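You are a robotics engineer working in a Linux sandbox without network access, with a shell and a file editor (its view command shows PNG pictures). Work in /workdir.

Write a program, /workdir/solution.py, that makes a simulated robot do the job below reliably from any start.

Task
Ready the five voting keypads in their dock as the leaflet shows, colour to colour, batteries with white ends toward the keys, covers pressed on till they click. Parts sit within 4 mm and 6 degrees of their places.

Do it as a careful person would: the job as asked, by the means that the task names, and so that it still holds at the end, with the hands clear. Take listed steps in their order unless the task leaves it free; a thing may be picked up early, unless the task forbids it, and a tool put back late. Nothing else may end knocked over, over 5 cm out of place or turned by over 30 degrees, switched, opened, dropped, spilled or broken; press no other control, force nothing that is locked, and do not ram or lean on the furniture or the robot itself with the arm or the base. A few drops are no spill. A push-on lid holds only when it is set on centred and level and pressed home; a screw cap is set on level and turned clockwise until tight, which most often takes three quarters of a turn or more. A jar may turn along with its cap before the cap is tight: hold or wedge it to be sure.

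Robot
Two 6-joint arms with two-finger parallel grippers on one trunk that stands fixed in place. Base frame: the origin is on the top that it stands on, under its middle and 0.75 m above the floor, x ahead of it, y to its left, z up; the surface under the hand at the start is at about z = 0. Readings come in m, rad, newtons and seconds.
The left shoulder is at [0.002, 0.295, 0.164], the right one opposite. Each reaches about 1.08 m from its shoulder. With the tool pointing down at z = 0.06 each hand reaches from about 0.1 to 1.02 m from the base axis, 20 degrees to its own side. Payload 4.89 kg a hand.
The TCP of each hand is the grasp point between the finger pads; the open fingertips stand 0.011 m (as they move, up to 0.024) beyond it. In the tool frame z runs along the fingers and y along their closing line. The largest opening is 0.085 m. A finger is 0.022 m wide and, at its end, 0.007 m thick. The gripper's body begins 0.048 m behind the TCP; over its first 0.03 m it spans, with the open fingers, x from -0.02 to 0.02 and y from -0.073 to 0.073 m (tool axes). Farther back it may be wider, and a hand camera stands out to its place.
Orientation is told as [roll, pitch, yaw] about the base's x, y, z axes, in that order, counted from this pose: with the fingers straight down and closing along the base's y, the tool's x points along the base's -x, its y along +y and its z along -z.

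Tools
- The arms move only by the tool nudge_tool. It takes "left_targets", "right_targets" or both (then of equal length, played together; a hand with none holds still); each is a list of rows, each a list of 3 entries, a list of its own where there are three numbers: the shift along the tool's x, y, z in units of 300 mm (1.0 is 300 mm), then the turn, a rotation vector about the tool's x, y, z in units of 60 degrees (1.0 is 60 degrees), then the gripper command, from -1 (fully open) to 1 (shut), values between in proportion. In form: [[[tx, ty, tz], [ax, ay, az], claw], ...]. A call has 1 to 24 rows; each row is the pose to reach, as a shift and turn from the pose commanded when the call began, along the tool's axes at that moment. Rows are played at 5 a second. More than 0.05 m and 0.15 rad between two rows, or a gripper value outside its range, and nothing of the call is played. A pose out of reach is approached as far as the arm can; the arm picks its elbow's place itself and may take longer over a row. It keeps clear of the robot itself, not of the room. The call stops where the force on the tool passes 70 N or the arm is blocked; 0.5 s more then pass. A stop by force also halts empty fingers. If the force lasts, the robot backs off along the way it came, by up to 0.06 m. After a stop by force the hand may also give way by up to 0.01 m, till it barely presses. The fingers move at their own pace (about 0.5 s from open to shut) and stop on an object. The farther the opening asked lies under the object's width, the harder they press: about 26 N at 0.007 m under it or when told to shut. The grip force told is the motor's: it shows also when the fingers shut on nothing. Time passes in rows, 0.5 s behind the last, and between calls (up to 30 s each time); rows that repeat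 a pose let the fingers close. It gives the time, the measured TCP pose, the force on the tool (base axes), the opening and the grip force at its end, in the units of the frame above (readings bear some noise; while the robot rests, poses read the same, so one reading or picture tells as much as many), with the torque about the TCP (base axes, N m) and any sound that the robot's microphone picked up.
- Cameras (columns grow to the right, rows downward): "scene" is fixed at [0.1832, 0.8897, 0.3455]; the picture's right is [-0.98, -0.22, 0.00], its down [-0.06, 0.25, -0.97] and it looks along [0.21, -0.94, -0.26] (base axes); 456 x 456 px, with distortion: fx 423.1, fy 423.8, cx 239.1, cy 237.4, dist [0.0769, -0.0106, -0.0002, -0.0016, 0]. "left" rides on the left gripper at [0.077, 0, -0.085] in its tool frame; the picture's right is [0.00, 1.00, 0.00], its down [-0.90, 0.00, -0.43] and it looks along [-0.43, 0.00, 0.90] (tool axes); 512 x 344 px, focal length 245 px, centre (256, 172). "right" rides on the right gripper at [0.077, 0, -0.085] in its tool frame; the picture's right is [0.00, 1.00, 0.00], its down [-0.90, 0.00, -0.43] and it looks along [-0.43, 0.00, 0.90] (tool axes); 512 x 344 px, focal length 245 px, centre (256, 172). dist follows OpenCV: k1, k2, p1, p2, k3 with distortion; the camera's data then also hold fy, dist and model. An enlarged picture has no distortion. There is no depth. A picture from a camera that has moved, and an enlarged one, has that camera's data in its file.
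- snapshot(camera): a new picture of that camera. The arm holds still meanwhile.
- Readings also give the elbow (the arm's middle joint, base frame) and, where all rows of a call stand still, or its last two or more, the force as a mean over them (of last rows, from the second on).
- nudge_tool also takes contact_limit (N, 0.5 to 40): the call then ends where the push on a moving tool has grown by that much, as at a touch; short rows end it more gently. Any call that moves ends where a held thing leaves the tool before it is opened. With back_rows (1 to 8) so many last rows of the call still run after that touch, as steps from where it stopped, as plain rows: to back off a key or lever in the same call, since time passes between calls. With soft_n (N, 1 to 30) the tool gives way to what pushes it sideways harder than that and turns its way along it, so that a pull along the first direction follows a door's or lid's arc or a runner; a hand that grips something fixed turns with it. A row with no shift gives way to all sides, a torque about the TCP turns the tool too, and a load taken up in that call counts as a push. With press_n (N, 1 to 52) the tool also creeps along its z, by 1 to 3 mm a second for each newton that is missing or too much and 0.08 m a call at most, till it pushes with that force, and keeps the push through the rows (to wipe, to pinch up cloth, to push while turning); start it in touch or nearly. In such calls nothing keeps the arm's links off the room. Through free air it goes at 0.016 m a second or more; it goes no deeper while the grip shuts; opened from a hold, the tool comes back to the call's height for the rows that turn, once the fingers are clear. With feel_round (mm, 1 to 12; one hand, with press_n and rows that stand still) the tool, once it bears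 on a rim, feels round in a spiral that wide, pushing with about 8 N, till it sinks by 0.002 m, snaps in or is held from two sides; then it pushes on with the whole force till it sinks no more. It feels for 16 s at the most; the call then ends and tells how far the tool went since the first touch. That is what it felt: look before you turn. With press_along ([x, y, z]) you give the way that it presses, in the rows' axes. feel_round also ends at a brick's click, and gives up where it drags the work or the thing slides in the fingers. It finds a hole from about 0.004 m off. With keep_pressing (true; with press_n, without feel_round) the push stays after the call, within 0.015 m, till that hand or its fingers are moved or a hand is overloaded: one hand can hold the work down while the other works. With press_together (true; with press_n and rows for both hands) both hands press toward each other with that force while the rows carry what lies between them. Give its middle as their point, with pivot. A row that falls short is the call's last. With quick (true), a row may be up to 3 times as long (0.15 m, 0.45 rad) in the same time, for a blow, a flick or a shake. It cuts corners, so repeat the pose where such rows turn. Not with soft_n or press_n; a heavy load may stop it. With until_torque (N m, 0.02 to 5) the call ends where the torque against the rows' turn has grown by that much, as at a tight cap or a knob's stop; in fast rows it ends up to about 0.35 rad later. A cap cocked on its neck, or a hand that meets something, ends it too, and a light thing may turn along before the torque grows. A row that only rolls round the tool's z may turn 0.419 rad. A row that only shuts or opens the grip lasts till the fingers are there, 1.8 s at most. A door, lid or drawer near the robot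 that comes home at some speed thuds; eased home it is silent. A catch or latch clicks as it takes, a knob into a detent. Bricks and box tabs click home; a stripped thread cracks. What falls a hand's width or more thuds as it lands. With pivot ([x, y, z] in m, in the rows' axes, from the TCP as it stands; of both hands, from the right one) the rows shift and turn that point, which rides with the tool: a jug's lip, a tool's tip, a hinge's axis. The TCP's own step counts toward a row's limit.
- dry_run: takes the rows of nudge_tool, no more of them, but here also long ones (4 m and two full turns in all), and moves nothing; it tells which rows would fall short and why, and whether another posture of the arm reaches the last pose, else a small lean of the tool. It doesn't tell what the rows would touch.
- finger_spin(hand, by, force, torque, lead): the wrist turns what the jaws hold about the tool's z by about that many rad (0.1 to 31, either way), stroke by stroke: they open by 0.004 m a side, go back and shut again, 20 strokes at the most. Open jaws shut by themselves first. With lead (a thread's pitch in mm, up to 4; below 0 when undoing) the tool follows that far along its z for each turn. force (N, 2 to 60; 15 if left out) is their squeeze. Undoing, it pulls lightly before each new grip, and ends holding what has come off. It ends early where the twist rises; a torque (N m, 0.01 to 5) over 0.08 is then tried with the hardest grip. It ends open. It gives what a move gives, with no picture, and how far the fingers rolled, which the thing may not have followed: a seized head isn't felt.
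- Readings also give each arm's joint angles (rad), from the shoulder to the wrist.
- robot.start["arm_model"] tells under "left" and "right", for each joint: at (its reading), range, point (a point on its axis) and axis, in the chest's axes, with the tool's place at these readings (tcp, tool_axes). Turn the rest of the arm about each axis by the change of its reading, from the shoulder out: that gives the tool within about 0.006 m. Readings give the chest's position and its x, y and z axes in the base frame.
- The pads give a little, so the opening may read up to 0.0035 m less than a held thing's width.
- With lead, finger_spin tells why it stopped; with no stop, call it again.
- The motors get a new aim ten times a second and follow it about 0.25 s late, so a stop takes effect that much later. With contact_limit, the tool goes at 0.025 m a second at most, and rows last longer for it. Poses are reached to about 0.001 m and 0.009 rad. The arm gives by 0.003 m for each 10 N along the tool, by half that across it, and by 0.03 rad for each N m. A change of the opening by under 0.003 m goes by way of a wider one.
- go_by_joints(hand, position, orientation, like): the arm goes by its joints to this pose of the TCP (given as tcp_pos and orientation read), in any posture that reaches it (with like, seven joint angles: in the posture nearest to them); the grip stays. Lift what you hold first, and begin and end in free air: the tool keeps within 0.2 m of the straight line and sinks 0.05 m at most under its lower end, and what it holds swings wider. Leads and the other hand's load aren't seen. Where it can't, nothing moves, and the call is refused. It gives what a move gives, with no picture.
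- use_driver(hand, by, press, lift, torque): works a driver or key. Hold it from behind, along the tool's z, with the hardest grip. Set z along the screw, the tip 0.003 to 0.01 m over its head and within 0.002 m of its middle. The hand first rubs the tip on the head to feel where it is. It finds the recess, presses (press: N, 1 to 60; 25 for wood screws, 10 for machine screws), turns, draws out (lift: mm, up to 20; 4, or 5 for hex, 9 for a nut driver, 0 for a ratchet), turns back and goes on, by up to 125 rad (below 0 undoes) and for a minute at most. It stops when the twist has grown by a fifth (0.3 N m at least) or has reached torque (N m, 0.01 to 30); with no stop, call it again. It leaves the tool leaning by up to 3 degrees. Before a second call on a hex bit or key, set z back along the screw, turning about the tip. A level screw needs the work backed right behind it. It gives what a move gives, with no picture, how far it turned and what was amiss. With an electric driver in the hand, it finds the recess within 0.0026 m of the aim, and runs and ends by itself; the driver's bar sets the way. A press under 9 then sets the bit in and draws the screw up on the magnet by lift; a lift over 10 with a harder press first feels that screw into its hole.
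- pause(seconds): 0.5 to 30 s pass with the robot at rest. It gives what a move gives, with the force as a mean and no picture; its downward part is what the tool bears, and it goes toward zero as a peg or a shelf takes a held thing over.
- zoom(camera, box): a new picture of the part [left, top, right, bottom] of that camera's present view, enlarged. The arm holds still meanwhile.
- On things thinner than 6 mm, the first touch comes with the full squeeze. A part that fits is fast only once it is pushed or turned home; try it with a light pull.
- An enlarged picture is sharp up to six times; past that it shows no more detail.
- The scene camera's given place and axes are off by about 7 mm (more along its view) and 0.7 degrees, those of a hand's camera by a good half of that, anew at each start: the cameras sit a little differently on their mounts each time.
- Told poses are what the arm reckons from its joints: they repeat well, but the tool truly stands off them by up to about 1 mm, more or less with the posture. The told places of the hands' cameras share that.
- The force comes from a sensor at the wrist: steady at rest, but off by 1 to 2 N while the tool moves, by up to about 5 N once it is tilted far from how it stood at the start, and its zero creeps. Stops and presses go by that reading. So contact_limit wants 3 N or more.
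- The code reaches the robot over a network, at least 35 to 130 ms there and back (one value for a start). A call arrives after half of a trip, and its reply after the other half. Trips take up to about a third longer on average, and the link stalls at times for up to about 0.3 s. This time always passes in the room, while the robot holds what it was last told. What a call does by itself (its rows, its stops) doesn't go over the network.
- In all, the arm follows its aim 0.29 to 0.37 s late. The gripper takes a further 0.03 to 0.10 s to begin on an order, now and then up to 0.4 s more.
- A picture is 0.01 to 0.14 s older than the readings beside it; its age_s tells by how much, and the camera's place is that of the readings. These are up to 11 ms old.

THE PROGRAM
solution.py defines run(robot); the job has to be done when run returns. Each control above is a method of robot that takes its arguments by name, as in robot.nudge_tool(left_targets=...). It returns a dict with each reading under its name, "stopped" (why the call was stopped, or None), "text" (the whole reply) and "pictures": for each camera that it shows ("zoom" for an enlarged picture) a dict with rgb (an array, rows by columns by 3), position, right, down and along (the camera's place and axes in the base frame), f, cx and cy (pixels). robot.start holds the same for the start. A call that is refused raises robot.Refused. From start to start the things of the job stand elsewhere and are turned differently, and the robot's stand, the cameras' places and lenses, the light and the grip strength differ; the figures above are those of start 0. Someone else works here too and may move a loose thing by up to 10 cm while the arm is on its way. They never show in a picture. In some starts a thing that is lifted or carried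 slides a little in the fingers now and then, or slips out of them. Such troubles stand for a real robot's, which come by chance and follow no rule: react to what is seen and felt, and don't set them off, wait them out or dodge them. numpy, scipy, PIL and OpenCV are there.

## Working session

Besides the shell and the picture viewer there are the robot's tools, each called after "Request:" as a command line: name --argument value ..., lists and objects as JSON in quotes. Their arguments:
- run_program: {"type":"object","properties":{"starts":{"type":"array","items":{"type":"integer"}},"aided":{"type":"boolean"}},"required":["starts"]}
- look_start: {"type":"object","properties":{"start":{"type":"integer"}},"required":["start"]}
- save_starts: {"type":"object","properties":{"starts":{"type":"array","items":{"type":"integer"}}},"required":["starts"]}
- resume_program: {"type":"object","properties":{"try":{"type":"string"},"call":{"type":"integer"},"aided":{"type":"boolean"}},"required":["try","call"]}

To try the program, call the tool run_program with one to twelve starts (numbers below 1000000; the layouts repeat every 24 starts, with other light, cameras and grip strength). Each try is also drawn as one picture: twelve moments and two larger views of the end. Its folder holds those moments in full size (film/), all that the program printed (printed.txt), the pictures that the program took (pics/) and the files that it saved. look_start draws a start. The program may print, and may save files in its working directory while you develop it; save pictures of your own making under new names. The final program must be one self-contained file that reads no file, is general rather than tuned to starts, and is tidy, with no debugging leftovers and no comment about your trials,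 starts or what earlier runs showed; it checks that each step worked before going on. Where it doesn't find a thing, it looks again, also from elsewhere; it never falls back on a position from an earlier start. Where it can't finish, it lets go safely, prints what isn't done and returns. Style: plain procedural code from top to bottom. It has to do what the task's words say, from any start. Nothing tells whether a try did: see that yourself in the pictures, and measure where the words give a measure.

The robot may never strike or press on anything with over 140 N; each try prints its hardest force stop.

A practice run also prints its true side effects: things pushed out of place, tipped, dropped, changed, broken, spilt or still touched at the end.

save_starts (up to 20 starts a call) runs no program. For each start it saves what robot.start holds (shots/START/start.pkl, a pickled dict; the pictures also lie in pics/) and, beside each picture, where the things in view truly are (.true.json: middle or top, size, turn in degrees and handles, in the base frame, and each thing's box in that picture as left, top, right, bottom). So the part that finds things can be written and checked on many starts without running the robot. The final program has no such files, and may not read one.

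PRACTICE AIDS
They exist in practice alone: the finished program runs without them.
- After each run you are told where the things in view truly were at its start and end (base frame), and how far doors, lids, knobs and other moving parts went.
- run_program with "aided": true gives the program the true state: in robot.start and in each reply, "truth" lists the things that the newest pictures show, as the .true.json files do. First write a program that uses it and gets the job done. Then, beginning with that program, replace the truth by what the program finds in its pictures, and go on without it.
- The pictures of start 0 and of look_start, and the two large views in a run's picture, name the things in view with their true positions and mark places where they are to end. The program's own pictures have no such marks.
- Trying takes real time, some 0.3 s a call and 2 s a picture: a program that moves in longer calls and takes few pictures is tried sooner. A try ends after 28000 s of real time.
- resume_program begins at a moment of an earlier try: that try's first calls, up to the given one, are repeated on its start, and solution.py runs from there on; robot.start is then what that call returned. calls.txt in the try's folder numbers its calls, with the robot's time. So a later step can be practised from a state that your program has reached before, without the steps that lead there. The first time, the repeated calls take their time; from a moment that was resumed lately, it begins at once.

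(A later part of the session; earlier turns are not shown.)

View /workdir/tmp/layouts.png

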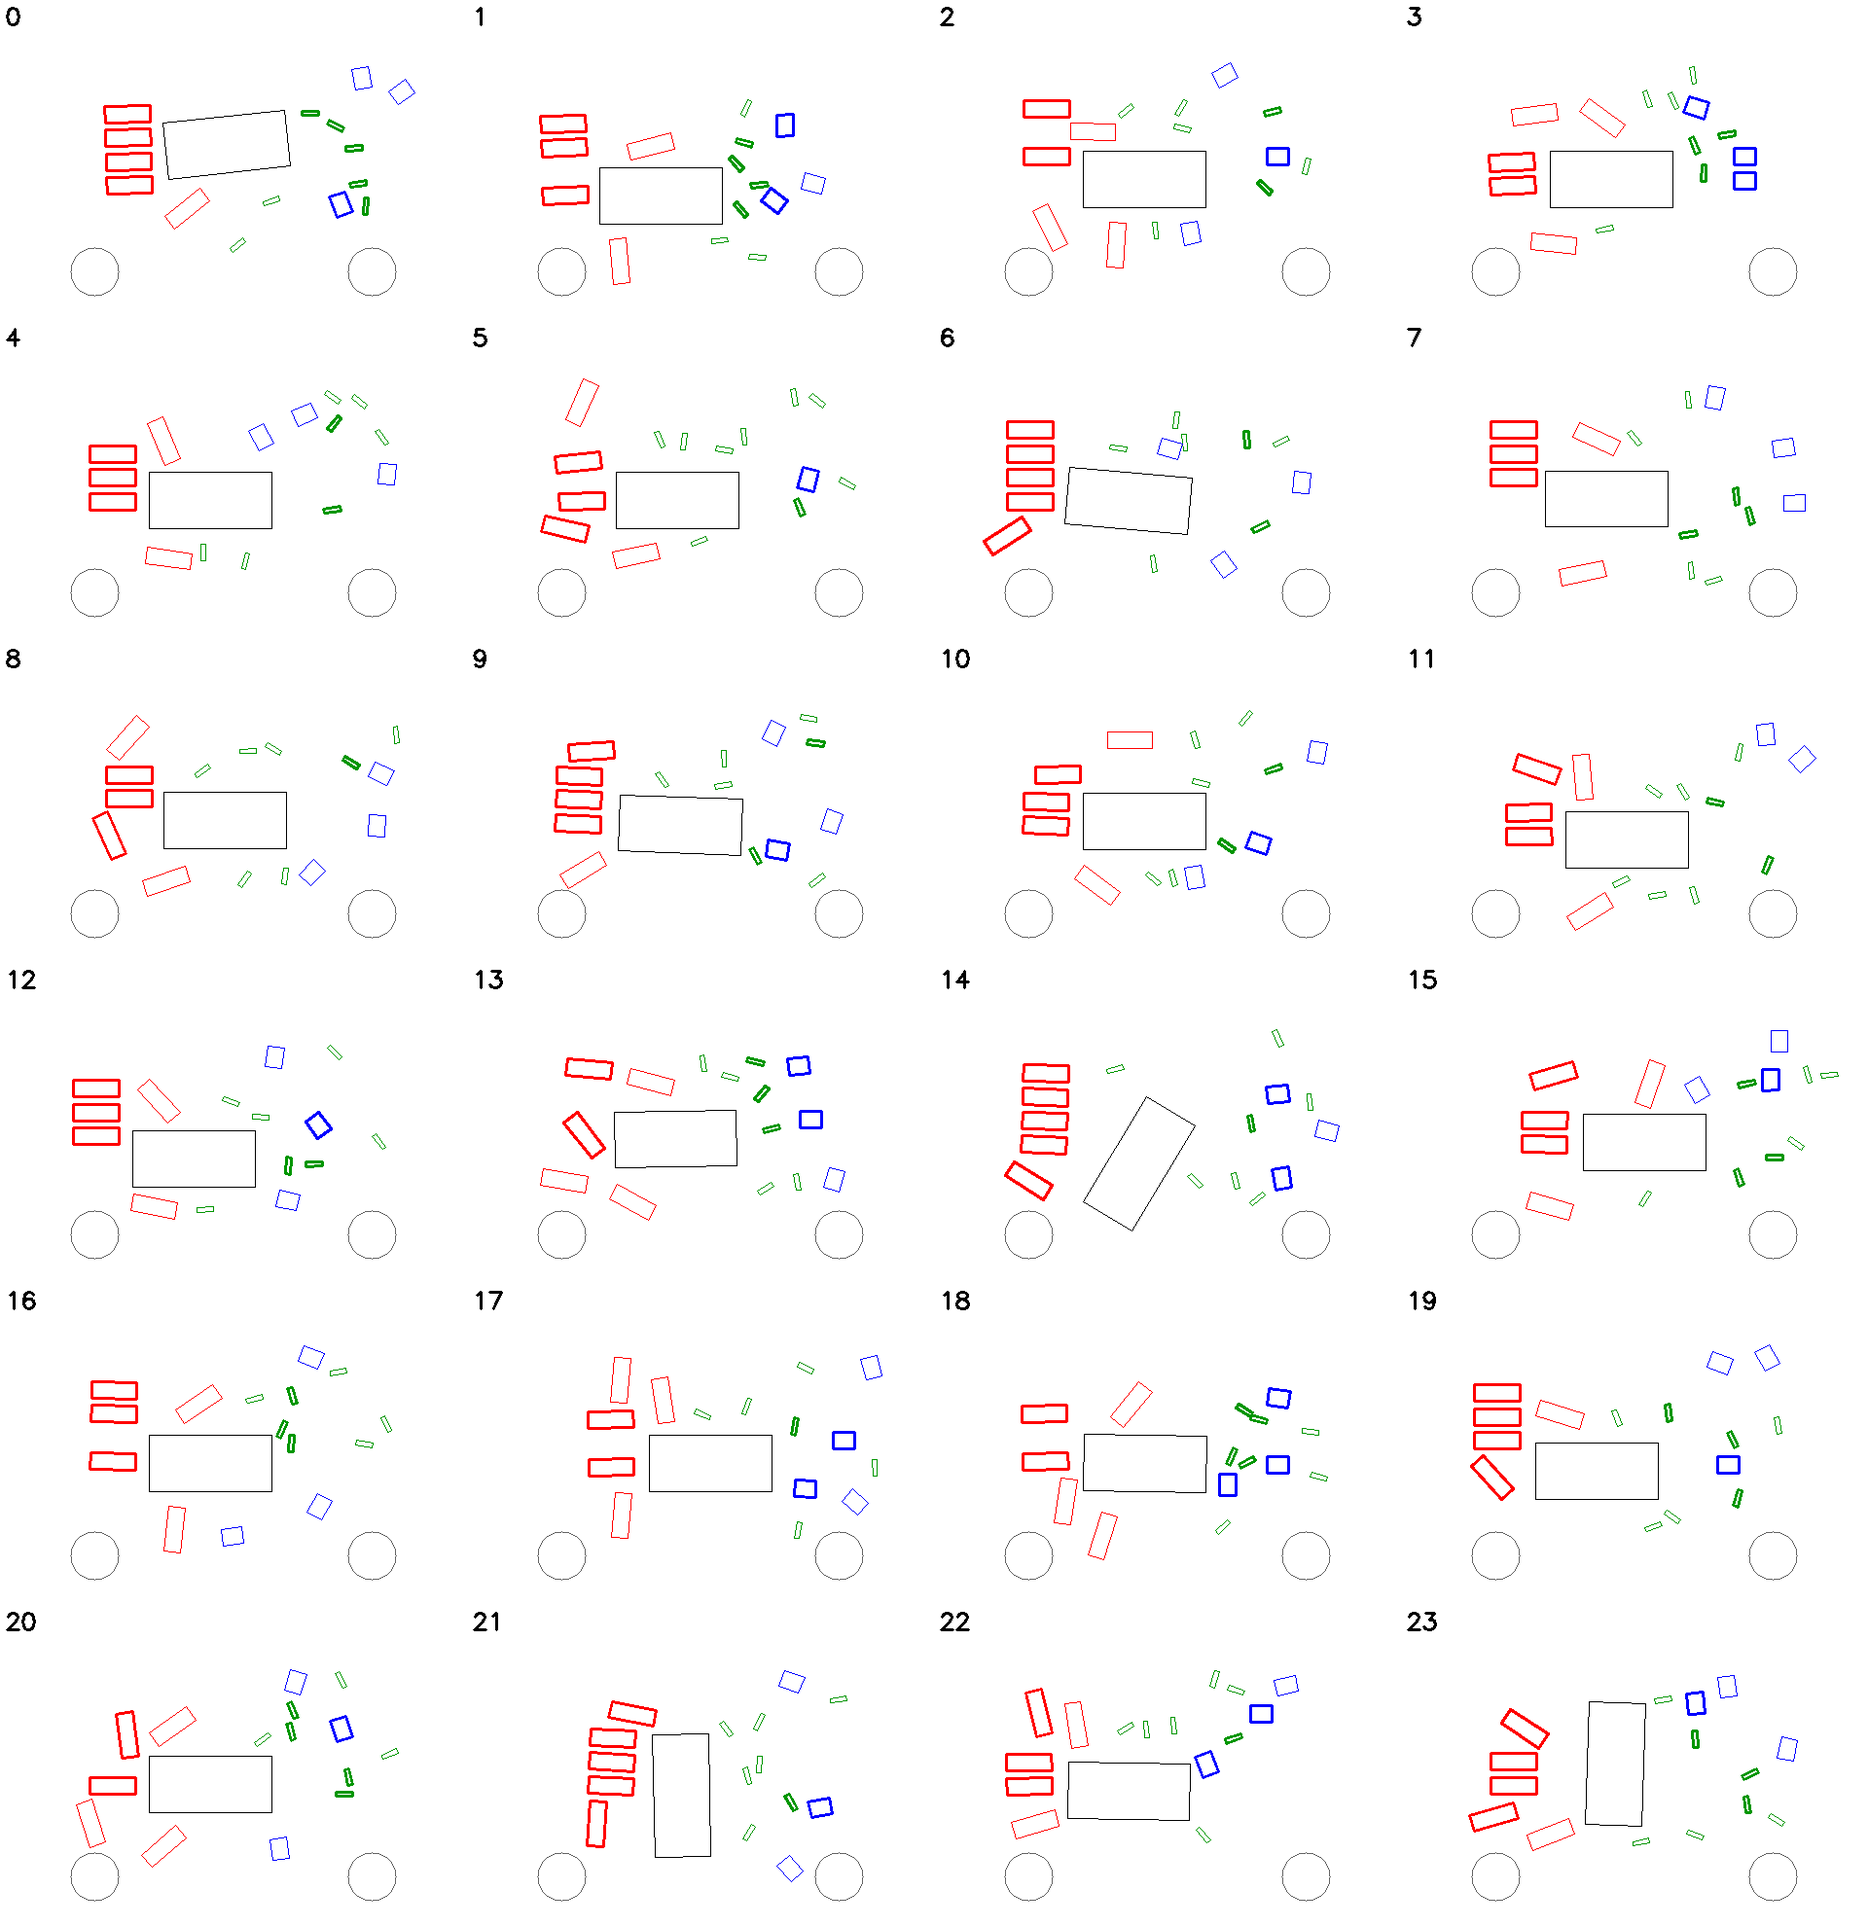

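```bash
cd /workdir; mkdir -p dev; cat > dev/base0.py <<'E'
import time
import numpy as np, cv2, pickle
from scipy.spatial.transform import Rotation as Rot
R0=np.diag([-1.,1.,-1.])
def rmat(rpy): return Rot.from_euler('xyz',rpy).as_matrix()@R0
class S: pass
def pose(h): 
    r=S.last
    return np.array(r[h+'_tcp_pos']), rmat(r[h+'_orientation'])
def move(h,p,R,claw=-1,step=0.045,**kw):
    p=np.array(p,float)
    while True:
        p0,Rc=pose(h)
        d=Rc.T@(p-p0); w=Rot.from_matrix(Rc.T@R).as_rotvec()
        n=int(max(1,np.ceil(np.linalg.norm(d)/step),np.ceil(np.linalg.norm(w)/0.14)))
        rows=[[list(d*(i+1)/n/0.3),list(w*(i+1)/n/np.radians(60)),claw] for i in range(min(n,24))]
        t=time.time()
        S.last=S.robot.nudge_tool(**{h+'_targets':rows},**kw)
        print('move',h,np.round(p,3),'->',S.last[h+'_tcp_pos'],S.last[h+'_orientation'],S.last['stopped'],list(S.last.get('pictures',{})),round(time.time()-t,2),S.last['clock'])
        if n<=24 or S.last['stopped']: return S.last
CAM=np.array([0.077,0,-0.085]); AL=np.array([-0.43,0,0.9027])
def look_at(h,target,dist,yaw,pitch):
    R=rmat([0,pitch,yaw])
    p=np.array(target)-R@AL*dist-R@CAM
    return move(h,p,R)
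E
cat > dev/e1.py <<'E'
def run(robot):
    S.robot=robot; S.last=robot.start
    print(robot.start.keys())
    print(robot.start.get('truth'))
    r=move('left',[0.45,0.1,0.3],rmat([0,0,0]))
    print(r['text']); print(r.keys())
    r=look_at('left',[0.72,0.13,0.12],0.36,0,-0.35)
    t=time.time(); r=robot.snapshot(camera='left'); print(time.time()-t, r['text'])
    t=time.time(); r=robot.zoom(camera='left',box=[100,0,420,215]); print(time.time()-t, r['text'], r['pictures']['zoom']['rgb'].shape,{k:v for k,v in r['pictures']['zoom'].items() if k!='rgb'})
    for b in ([256,30,420,130],[100,30,264,130],[256,110,420,210],[100,110,264,210]):
        r=robot.zoom(camera='left',box=b)
    move('left',[0.4,0.1,0.3],rmat([0,0,0]))
    look_at('left',[0.34,0.07,0.0],0.35,0,0.3)
    r=robot.snapshot(camera='left')
    r=robot.zoom(camera='left',box=[200,80,330,210]); print(r['pictures']['zoom']['rgb'].shape)
    look_at('left',[0.34,0.07,0.0],0.18,0,0.0)
    r=robot.snapshot(camera='left')
    r=robot.zoom(camera='left',box=[176,40,336,200])
    move('left',[0.4,0.1,0.2],rmat([0,0,0]))
    look_at('left',[0.412,0.366,0.03],0.18,0,0.0)
    r=robot.snapshot(camera='left')
    r=robot.zoom(camera='left',box=[176,110,376,230])
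    r=robot.zoom(camera='left',box=[256,130,356,220])
E
cat dev/base0.py dev/e1.py > solution.py
```

```text
(no output)
```

Request:
run_program --starts '[4]' --aided true

```text
start 4: the program ran to its end; ended at 12 s after 20 calls; force stops 0; side effects: none; picture: runs/004_start4/film.png
truly, at the start (base frame, m): keypad dock middle [0.34, 0.07, 0.009], turned -90.0 degrees; voting keypad middle [0.48, 0.365, 0.021], turned -90.0 degrees; voting keypad middle [0.164, 0.196, 0.013], turned 82.0 degrees; voting keypad middle [0.519, 0.21, 0.013], turned 23.0 degrees; voting keypad middle [0.336, 0.365, 0.021], turned -90.0 degrees; voting keypad middle [0.408, 0.365, 0.021], turned -90.0 degrees; battery middle [0.531, -0.448, 0.007], turned 34.0 degrees; battery middle [0.181, 0.091, 0.007], turned 180.0 degrees; battery cover middle [0.419, -0.465, 0.005], turned 176.0 degrees; battery middle [0.651, -0.3, 0.007], turned 55.0 degrees; battery middle [0.311, -0.299, 0.015], turned -81.0 degrees; battery cover middle [0.599, -0.215, 0.011], turned -67.0 degrees; battery middle [0.573, -0.305, 0.015], turned -39.0 degrees; battery middle [0.156, -0.037, 0.007], turned -14.0 degrees; battery cover middle [0.531, -0.084, 0.005], turned 28.0 degrees; battery middle [0.639, -0.381, 0.007], turned 50.0 degrees
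truly, at the end (base frame, m): keypad dock middle [0.34, 0.07, 0.009], turned -90.0 degrees; voting keypad middle [0.48, 0.365, 0.021], turned -90.0 degrees; voting keypad middle [0.164, 0.196, 0.013], turned 82.0 degrees; voting keypad middle [0.519, 0.21, 0.013], turned 23.0 degrees; voting keypad middle [0.336, 0.365, 0.021], turned -90.0 degrees; voting keypad middle [0.408, 0.365, 0.021], turned -90.0 degrees; battery middle [0.531, -0.448, 0.007], turned 34.0 degrees; battery middle [0.181, 0.091, 0.007], turned 180.0 degrees; battery cover middle [0.419, -0.465, 0.005], turned 176.0 degrees; battery middle [0.651, -0.3, 0.007], turned 55.0 degrees; battery middle [0.311, -0.299, 0.015], turned -81.0 degrees; battery cover middle [0.599, -0.215, 0.011], turned -67.0 degrees; battery middle [0.573, -0.305, 0.015], turned -39.0 degrees; battery cover middle [0.531, -0.084, 0.005], turned 28.0 degrees; battery middle [0.639, -0.381, 0.007], turned 50.0 degrees; battery middle [0.486, -0.017, 0.007], turned -8.0 degrees
 -0.084, 0.005], 'size': [0.064, 0.05, 0.011], 'yaw': 28.0, 'tilt': 0, 'foot_top_z': [0.0, 0.011]}, {'name': 'battery', 'centre': [0.639, -0.381, 0.007], 'size': [0.05, 0.014, 0.014], 'yaw': 50.0, 'tilt': 0, 'foot_top_z': [0.0, 0.014]}]
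move left [0.45 0.1  0.3 ] -> [0.4495, 0.1, 0.3004] [-0.002, -0.003, 0.0] None [] 1.41 1.3
clock: 1.3
left_tcp_pos: [0.4495, 0.1, 0.3004]
left_orientation: [-0.002, -0.003, 0.0]
left_contact_force: [0.7, -0.2, 0.1]
left_torque: [0.05, 0.09, 0.0]
left_grip_width: 0.0851
left_finger_force: 0.1
left_joint angles: [0.419, -0.01, 0.0, 1.7, 1.695, 1.571, 0.419]
left_elbow: [0.053, 0.4147, 0.5892]
right_tcp_pos: [0.4905, -0.2723, 0.2928]
right_orientation: [0.0, 0.0, -0.002]
right_contact_force: [-0.9, -0.5, 0.3]
right_torque: [0.06, -0.14, -0.01]
right_grip_width: 0.0851
right_finger_force: 0.1
right_joint angles: [0.031, -0.127, 0.0, 1.827, 1.7, 1.571, 0.031]
right_elbow: [0.0061, -0.4149, 0.586]
left joints allow a turn about the tool's z of: [3.491, -2.618]
chest position: [0.0002, -0.0001, 0.1641]
chest axes: [[1.0, 0.0001, 0.0], [-0.0001, 1.0, 0.0], [0.0, 0.0, 1.0]]
dict_keys(['stopped', 'text', 'clock', 'left_tcp_pos', 'left_orientation', 'left_contact_force', 'left_torque', 'left_grip_width', 'left_finger_force', 'left_joint angles', 'left_elbow', 'right_tcp_pos', 'right_orientation', 'right_contact_force', 'right_torque', 'right_grip_width', 'right_finger_force', 'right_joint angles', 'right_elbow', "left joints allow a turn about the tool's z of", 'chest position', 'chest axes', 'truth', 'pictures'])
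move left [0.565 0.13  0.319] -> [0.5653, 0.1309, 0.3184] [0.001, -0.348, -0.002] None [] 1.41 2.6
1.2458677291870117 taken
0.6125979423522949 1.60 times; it has an f, cx and cy of its own (344, 512, 3) {'position': array([0.4634, 0.1301, 0.3718]), 'right': array([8.0e-04, 1.0e+00, 1.6e-03]), 'down': array([ 0.6994, -0.0017,  0.7147]), 'along': array([ 7.147e-01,  6.000e-04, -6.994e-01]), 'f': 391.8, 'cx': 249.6, 'cy': 275.2, 'age_s': 0.045}
move left [0.4 0.1 0.3] -> [0.3995, 0.099, 0.3003] [0.002, -0.005, -0.004] None [] 1.7 4.9
move left [0.338 0.07  0.242] -> [0.3378, 0.0695, 0.2421] [0.002, 0.304, 0.003] None [] 1.5 6.3
(344, 512, 3)
move left [0.34  0.07  0.077] -> [0.3397, 0.0697, 0.0784] [-0.003, 0.007, 0.002] None [] 1.62 8.1
move left [0.4 0.1 0.2] -> [0.3993, 0.0998, 0.1995] [-0.002, -0.003, 0.002] None [] 1.58 9.8
move left [0.412 0.366 0.107] -> [0.4117, 0.3662, 0.1077] [-0.005, -0.002, 0.002] None [] 2.19 12.0
```

```bash
cd /workdir; ls runs/004_start4 runs/004_start4/pics; cat runs/004_start4/calls.txt | cut -c1-200 | head -30; cat > mont.py <<'E'
import sys,cv2,numpy as np
out=sys.argv[1]; cols=int(sys.argv[2]); sc=float(sys.argv[3]); fs=sys.argv[4:]
ims=[cv2.imread(f) for f in fs]
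ims=[cv2.resize(i,None,fx=sc,fy=sc,interpolation=cv2.INTER_CUBIC if sc>1 else cv2.INTER_AREA) for i in ims]
H=max(i.shape[0] for i in ims); W=max(i.shape[1] for i in ims)
ims=[np.pad(i,((0,H-i.shape[0]),(0,W-i.shape[1]),(0,0))) for i in ims]
for i,f in zip(ims,fs): cv2.putText(i,f.split('/')[-1][:-4],(3,14),0,0.45,(0,255,255),1)
while len(ims)%cols: ims.append(ims[0]*0)
cv2.imwrite(out,np.vstack([np.hstack(ims[i:i+cols]) for i in range(0,len(ims),cols)]))
E

```

```text
runs/004_start4:
calls.txt
film
film.png
pics
printed.txt
solution.py

runs/004_start4/pics:
000_left.json
000_left.png
000_right.json
000_right.png
000_scene.json
000_scene.png
003_left.json
003_left.png
004_zoom.json
004_zoom.png
005_zoom.json
005_zoom.png
006_zoom.json
006_zoom.png
007_zoom.json
007_zoom.png
008_zoom.json
008_zoom.png
012_left.json
012_left.png
013_zoom.json
013_zoom.png
015_left.json
015_left.png
016_zoom.json
016_zoom.png
020_left.json
020_left.png
021_zoom.json
021_zoom.png
022_zoom.json
022_zoom.png
1 1.3 s nudge_tool
2 2.6 s nudge_tool
3 2.8 s snapshot
4 2.9 s zoom
5 3.0 s zoom
6 3.1 s zoom
7 3.3 s zoom
8 3.4 s zoom
9 4.9 s nudge_tool
10 6.3 s nudge_tool
11 6.4 s snapshot
12 6.5 s zoom
13 8.1 s nudge_tool
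14 8.2 s snapshot
15 8.3 s zoom
16 9.8 s nudge_tool
17 12.0 s nudge_tool
18 12.1 s snapshot
19 12.2 s zoom
20 12.3 s zoom
```

```bash
cd /workdir; P=runs/004_start4/pics; python3 mont.py tmp/a.png 3 1.2 $P/003_left.png $P/004_zoom.png $P/005_zoom.png $P/006_zoom.png $P/007_zoom.png $P/008_zoom.png;  python3 mont.py tmp/b.png 3 1.2 $P/012_left.png $P/013_zoom.png $P/016_zoom.png $P/020_left.png $P/021_zoom.png $P/022_zoom.png; cat $P/013_zoom.json
```

```text
{"position": [0.2899, 0.0687, 0.3464], "right": [-0.0026, 1.0, 0.0007], "down": [0.99, 0.0025, 0.1407], "along": [0.1407, 0.001, -0.99], "f": 648.0, "cx": 232.2, "cy": 243.4, "age_s": 0.027}
```

View /workdir/tmp/a.png

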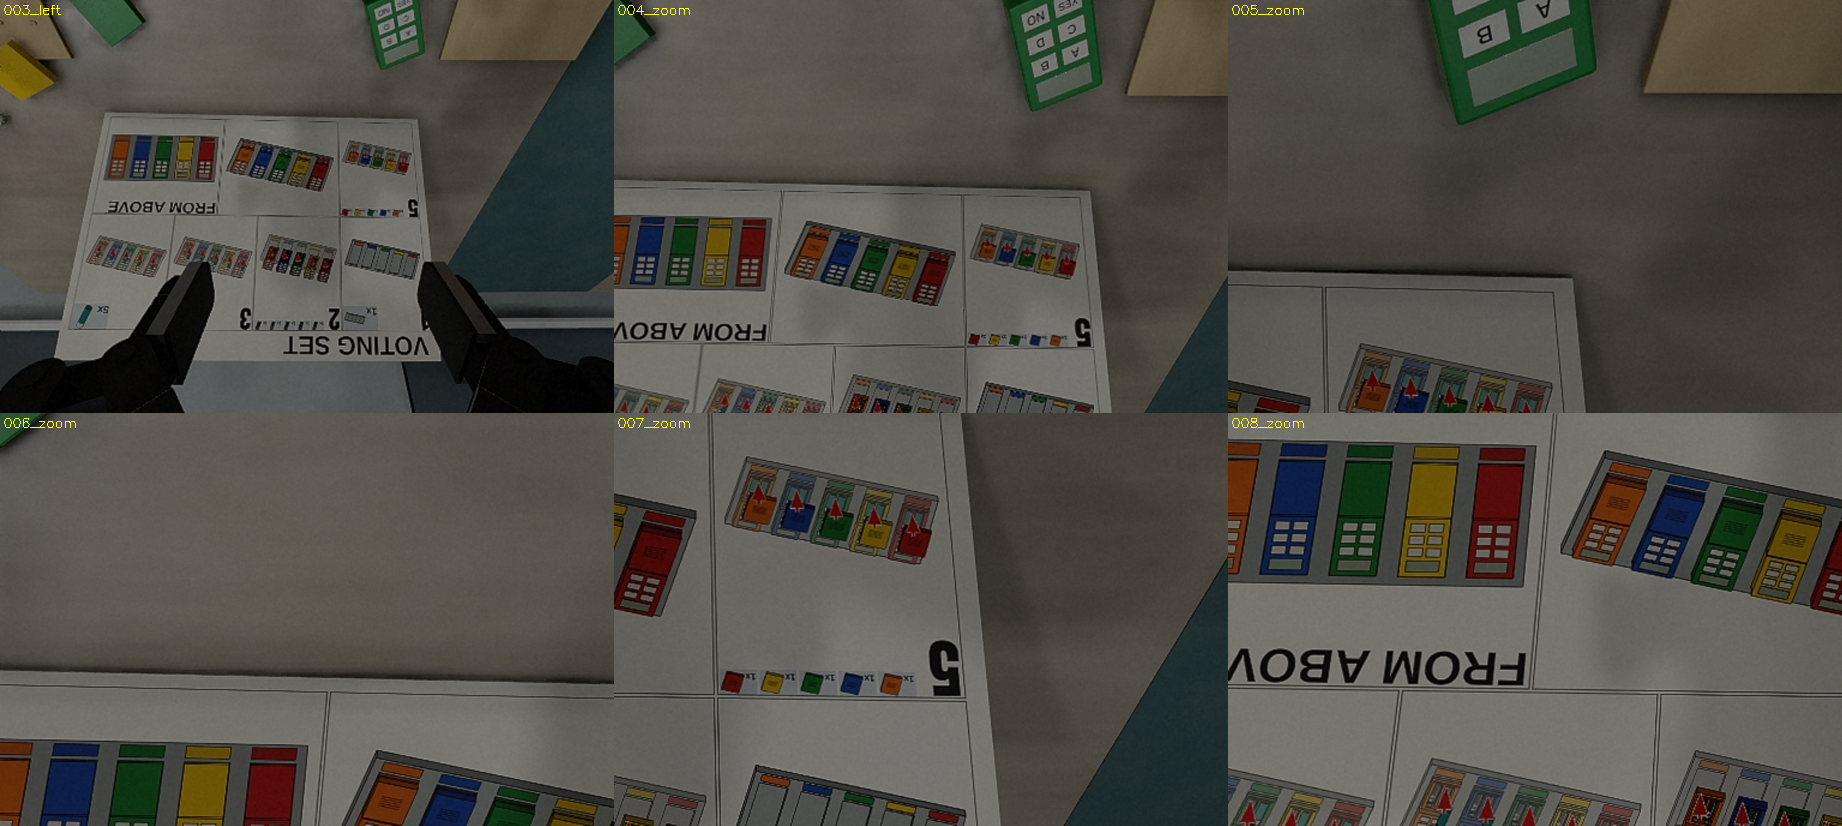

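View /workdir/tmp/b.png

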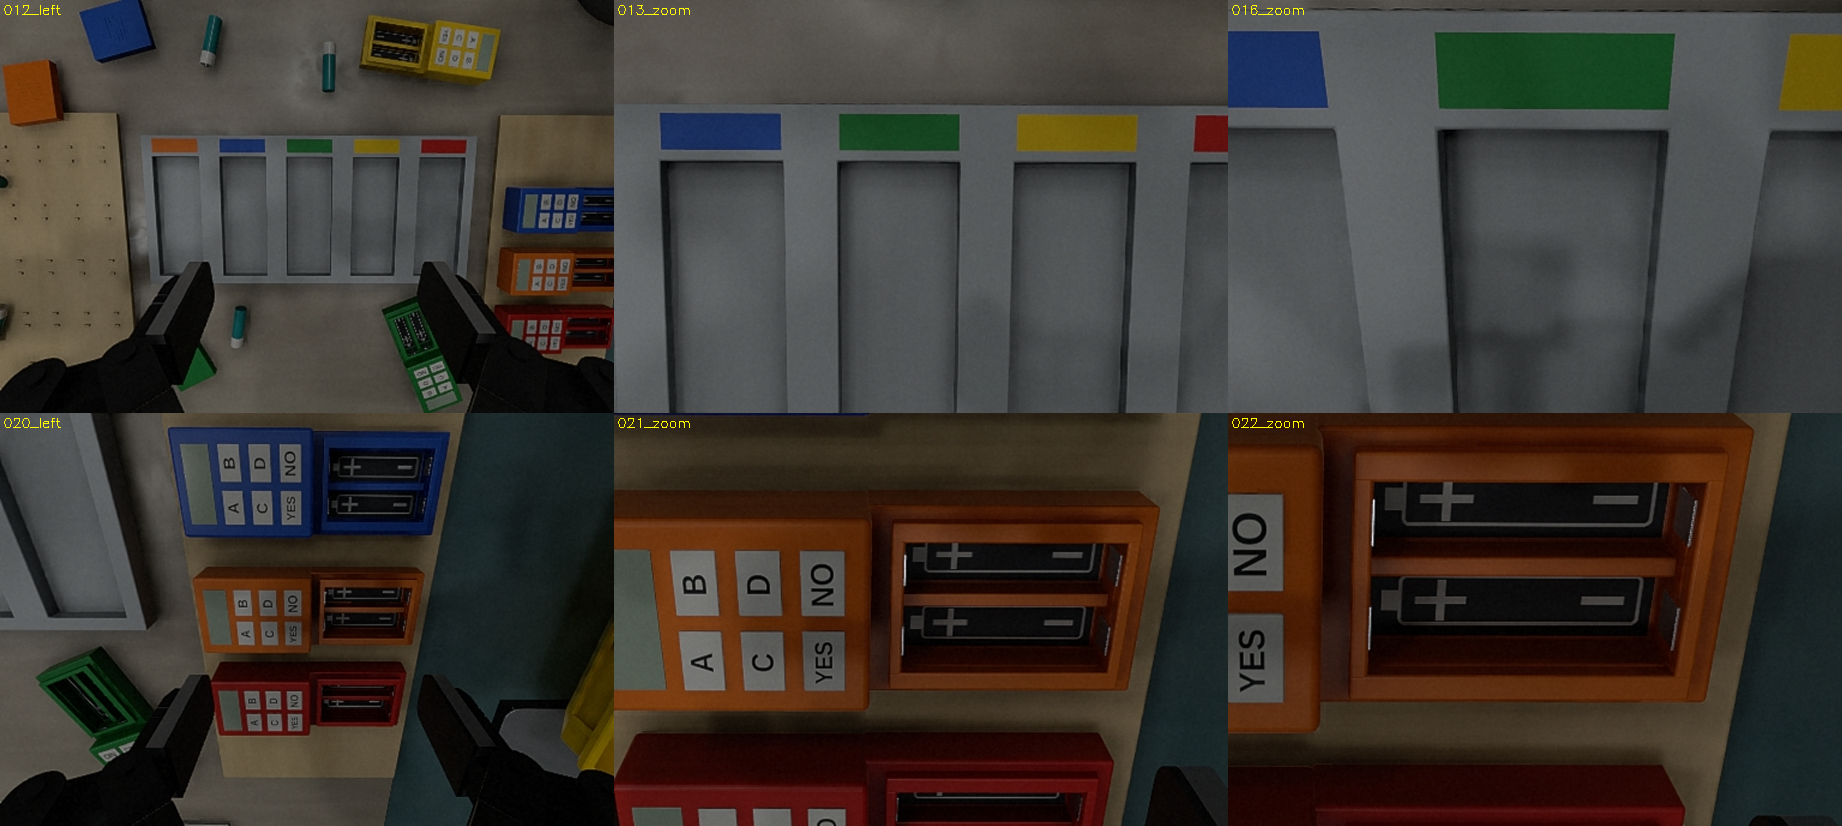

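```bash
cd /workdir; cat >> dev/base0.py <<'E'
def zoom_at(h,target,size):
    p,R=pose(h)
    c=p+R@CAM
    right=R@np.array([0,1.,0]); al=R@AL; down=np.cross(al,right)
    d=np.array(target)-c
    z=d@al
    u=256+245*(d@right)/z; v=172+245*(d@down)/z
    w=245*size/z/2
    return S.robot.zoom(camera=h,box=[u-w,v-w*344/512,u+w,v+w*344/512])
E
cat > dev/e2.py <<'E'
def run(robot):
    S.robot=robot; S.last=robot.start
    move('left',[0.45,0.1,0.3],rmat([0,0,0]))
    look_at('left',[0.80,0.10,0.12],0.40,0,-0.35)
    r=robot.snapshot(camera='left')
    for b in ([60,150,180,230],[150,150,270,230],[250,150,370,230]):
        r=robot.zoom(camera='left',box=b)
    move('left',[0.4,0.1,0.3],rmat([0,0,0]))
    # green keypad at (0.519,0.21) yaw 23
    k=np.array([0.519,0.21,0.02]); a=np.radians(23); u=np.array([np.cos(a),np.sin(a),0])
    look_at('left',k,0.25,a-np.pi/2,0.444)
    zoom_at('left',k,0.15); zoom_at('left',k-u*0.034,0.09)
    look_at('left',k,0.25,a-np.pi/2,-0.3)
    zoom_at('left',k,0.15); zoom_at('left',k-u*0.034,0.09)
    look_at('left',k-u*0.034,0.25,a,-0.3)
    zoom_at('left',k-u*0.034,0.09)
    look_at('left',k-u*0.034,0.25,a,0.9)
    zoom_at('left',k-u*0.034,0.09)
    move('left',[0.4,0.2,0.3],rmat([0,0,0]))
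    look_at('left',[0.34,0.07,0.018],0.3,0,0.444)
    zoom_at('left',[0.34,0.07,0.018],0.42)
    zoom_at('left',[0.34,0.07,0.018],0.27)
    look_at('left',[0.34,0.07,0.018],0.25,0,-0.2)
    zoom_at('left',[0.27,0.07,0.018],0.12)
    zoom_at('left',[0.39,0.07,0.018],0.12)
    move('left',[0.4,0.3,0.3],rmat([0,0,0]))
    c=np.array([0.419,-0.465,0.008])
    look_at('right',c,0.25,0,0.444)
    zoom_at('right',c,0.09)
    look_at('right',c,0.3,0,-0.6)
    zoom_at('right',c,0.09)
    look_at('right',c,0.3,np.pi/2,-0.3)
    zoom_at('right',c,0.09)
    c=np.array([0.531,-0.448,0.007])
    look_at('right',c,0.25,np.radians(34+90),0.444)
    zoom_at('right',c,0.07)
    c=np.array([0.311,-0.299,0.015])
    look_at('right',c,0.25,0,-0.3)
    zoom_at('right',c,0.09)
E
cat dev/base0.py dev/e2.py > solution.py
```

```text
(no output)
```

Request:
run_program --starts '[4]'

```text
start 4: the program ran to its end; ended at 38 s after 35 calls; force stops 0; side effects: none; picture: runs/005_start4/film.png
truly, at the start (base frame, m): keypad dock middle [0.34, 0.07, 0.009], turned -90.0 degrees; voting keypad middle [0.48, 0.365, 0.021], turned -90.0 degrees; voting keypad middle [0.164, 0.196, 0.013], turned 82.0 degrees; voting keypad middle [0.519, 0.21, 0.013], turned 23.0 degrees; voting keypad middle [0.336, 0.365, 0.021], turned -90.0 degrees; voting keypad middle [0.408, 0.365, 0.021], turned -90.0 degrees; battery middle [0.531, -0.448, 0.007], turned 34.0 degrees; battery middle [0.181, 0.091, 0.007], turned 180.0 degrees; battery cover middle [0.419, -0.465, 0.005], turned 176.0 degrees; battery middle [0.651, -0.3, 0.007], turned 55.0 degrees; battery middle [0.311, -0.299, 0.015], turned -81.0 degrees; battery cover middle [0.599, -0.215, 0.011], turned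 -67.0 degrees; battery middle [0.573, -0.305, 0.015], turned -39.0 degrees; battery middle [0.156, -0.037, 0.007], turned -14.0 degrees; battery cover middle [0.531, -0.084, 0.005], turned 28.0 degrees; battery middle [0.639, -0.381, 0.007], turned 50.0 degrees
truly, at the end (base frame, m): keypad dock middle [0.34, 0.07, 0.009], turned -90.0 degrees; voting keypad middle [0.48, 0.365, 0.021], turned -90.0 degrees; voting keypad middle [0.164, 0.196, 0.013], turned 82.0 degrees; voting keypad middle [0.519, 0.21, 0.013], turned 23.0 degrees; voting keypad middle [0.336, 0.365, 0.021], turned -90.0 degrees; voting keypad middle [0.408, 0.365, 0.021], turned -90.0 degrees; battery middle [0.531, -0.448, 0.007], turned 34.0 degrees; battery middle [0.181, 0.091, 0.007], turned 180.0 degrees; battery cover middle [0.419, -0.465, 0.005], turned 176.0 degrees; battery middle [0.651, -0.3, 0.007], turned 55.0 degrees; battery middle [0.311, -0.299, 0.015], turned -81.0 degrees; battery cover middle [0.599, -0.215, 0.011], turned -67.0 degrees; battery middle [0.573, -0.305, 0.015], turned -39.0 degrees; battery middle [0.156, -0.037, 0.007], turned -14.0 degrees; battery cover middle [0.531, -0.084, 0.005], turned 28.0 degrees; battery middle [0.639, -0.381, 0.007], turned 50.0 degrees
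move left [0.45 0.1  0.3 ] -> [0.4495, 0.1, 0.3004] [-0.002, -0.003, 0.0] None [] 1.35 1.3
move left [0.616 0.1   0.347] -> [0.6167, 0.0998, 0.3459] [0.003, -0.341, -0.002] None [] 1.54 2.8
move left [0.4 0.1 0.3] -> [0.3999, 0.1, 0.2989] [0.0, -0.007, 0.0] None [] 1.78 5.1
move left [0.532 0.18  0.16 ] -> [0.532, 0.1799, 0.1594] [-0.009, 0.445, -1.171] None [] 2.98 7.6
move left [0.491 0.275 0.145] -> [0.4913, 0.2745, 0.1459] [0.009, -0.305, -1.174] None [] 1.9 9.8
move left [0.423 0.169 0.145] -> [0.4232, 0.1693, 0.1449] [0.002, -0.298, 0.4] None [] 3.26 13.4
move left [0.572 0.232 0.131] -> [0.5712, 0.233, 0.1315] [-0.007, 0.899, 0.401] None [] 2.52 16.1
move left [0.4 0.2 0.3] -> [0.4003, 0.1992, 0.2998] [0.002, -0.002, -0.003] None [] 2.16 18.5
move left [0.373 0.07  0.208] -> [0.3723, 0.0701, 0.2087] [0.007, 0.449, 0.0] None [] 2.09 20.0
move left [0.282 0.07  0.15 ] -> [0.2824, 0.0705, 0.1488] [-0.005, -0.199, 0.002] None [] 1.82 22.1
move left [0.4 0.3 0.3] -> [0.3992, 0.2995, 0.3013] [0.0, -0.005, -0.002] None [] 2.35 24.5
move right [ 0.452 -0.465  0.148] -> [0.452, -0.4648, 0.1481] [0.004, 0.445, 0.005] None [] 2.59 26.4
move right [ 0.271 -0.465  0.132] -> [0.3185, -0.4649, 0.136] [-0.002, -0.332, 0.002] None [] 2.3 28.7
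move right [ 0.419 -0.57   0.17 ] -> [0.4185, -0.5701, 0.1696] [-0.002, -0.3, 1.571] None [] 3.17 32.0
move right [ 0.513 -0.421  0.147] -> [0.5124, -0.4202, 0.1471] [0.009, 0.447, 2.162] None [] 2.23 34.2
move right [ 0.24  -0.299  0.14 ] -> [0.2663, -0.3125, 0.1411] [-0.066, -0.253, 0.223] None [] 3.75 38.1
```

```bash
cd /workdir; P=runs/005_start4/pics; ls $P/*.png | xargs -n1 basename | tr '\n' ' '; Z=($(ls $P/*zoom.png)); python3 mont.py tmp/a.png 3 1.25 ${Z[@]:0:9};  python3 mont.py tmp/b.png 3 1.25 ${Z[@]:9}
```

```text
000_left.png 000_right.png 000_scene.png 003_left.png 004_zoom.png 005_zoom.png 006_zoom.png 010_zoom.png 011_zoom.png 013_zoom.png 014_zoom.png 017_zoom.png 019_zoom.png 023_zoom.png 024_zoom.png 026_zoom.png 027_zoom.png 031_zoom.png 033_zoom.png 036_zoom.png 038_zoom.png 041_zoom.png 
```

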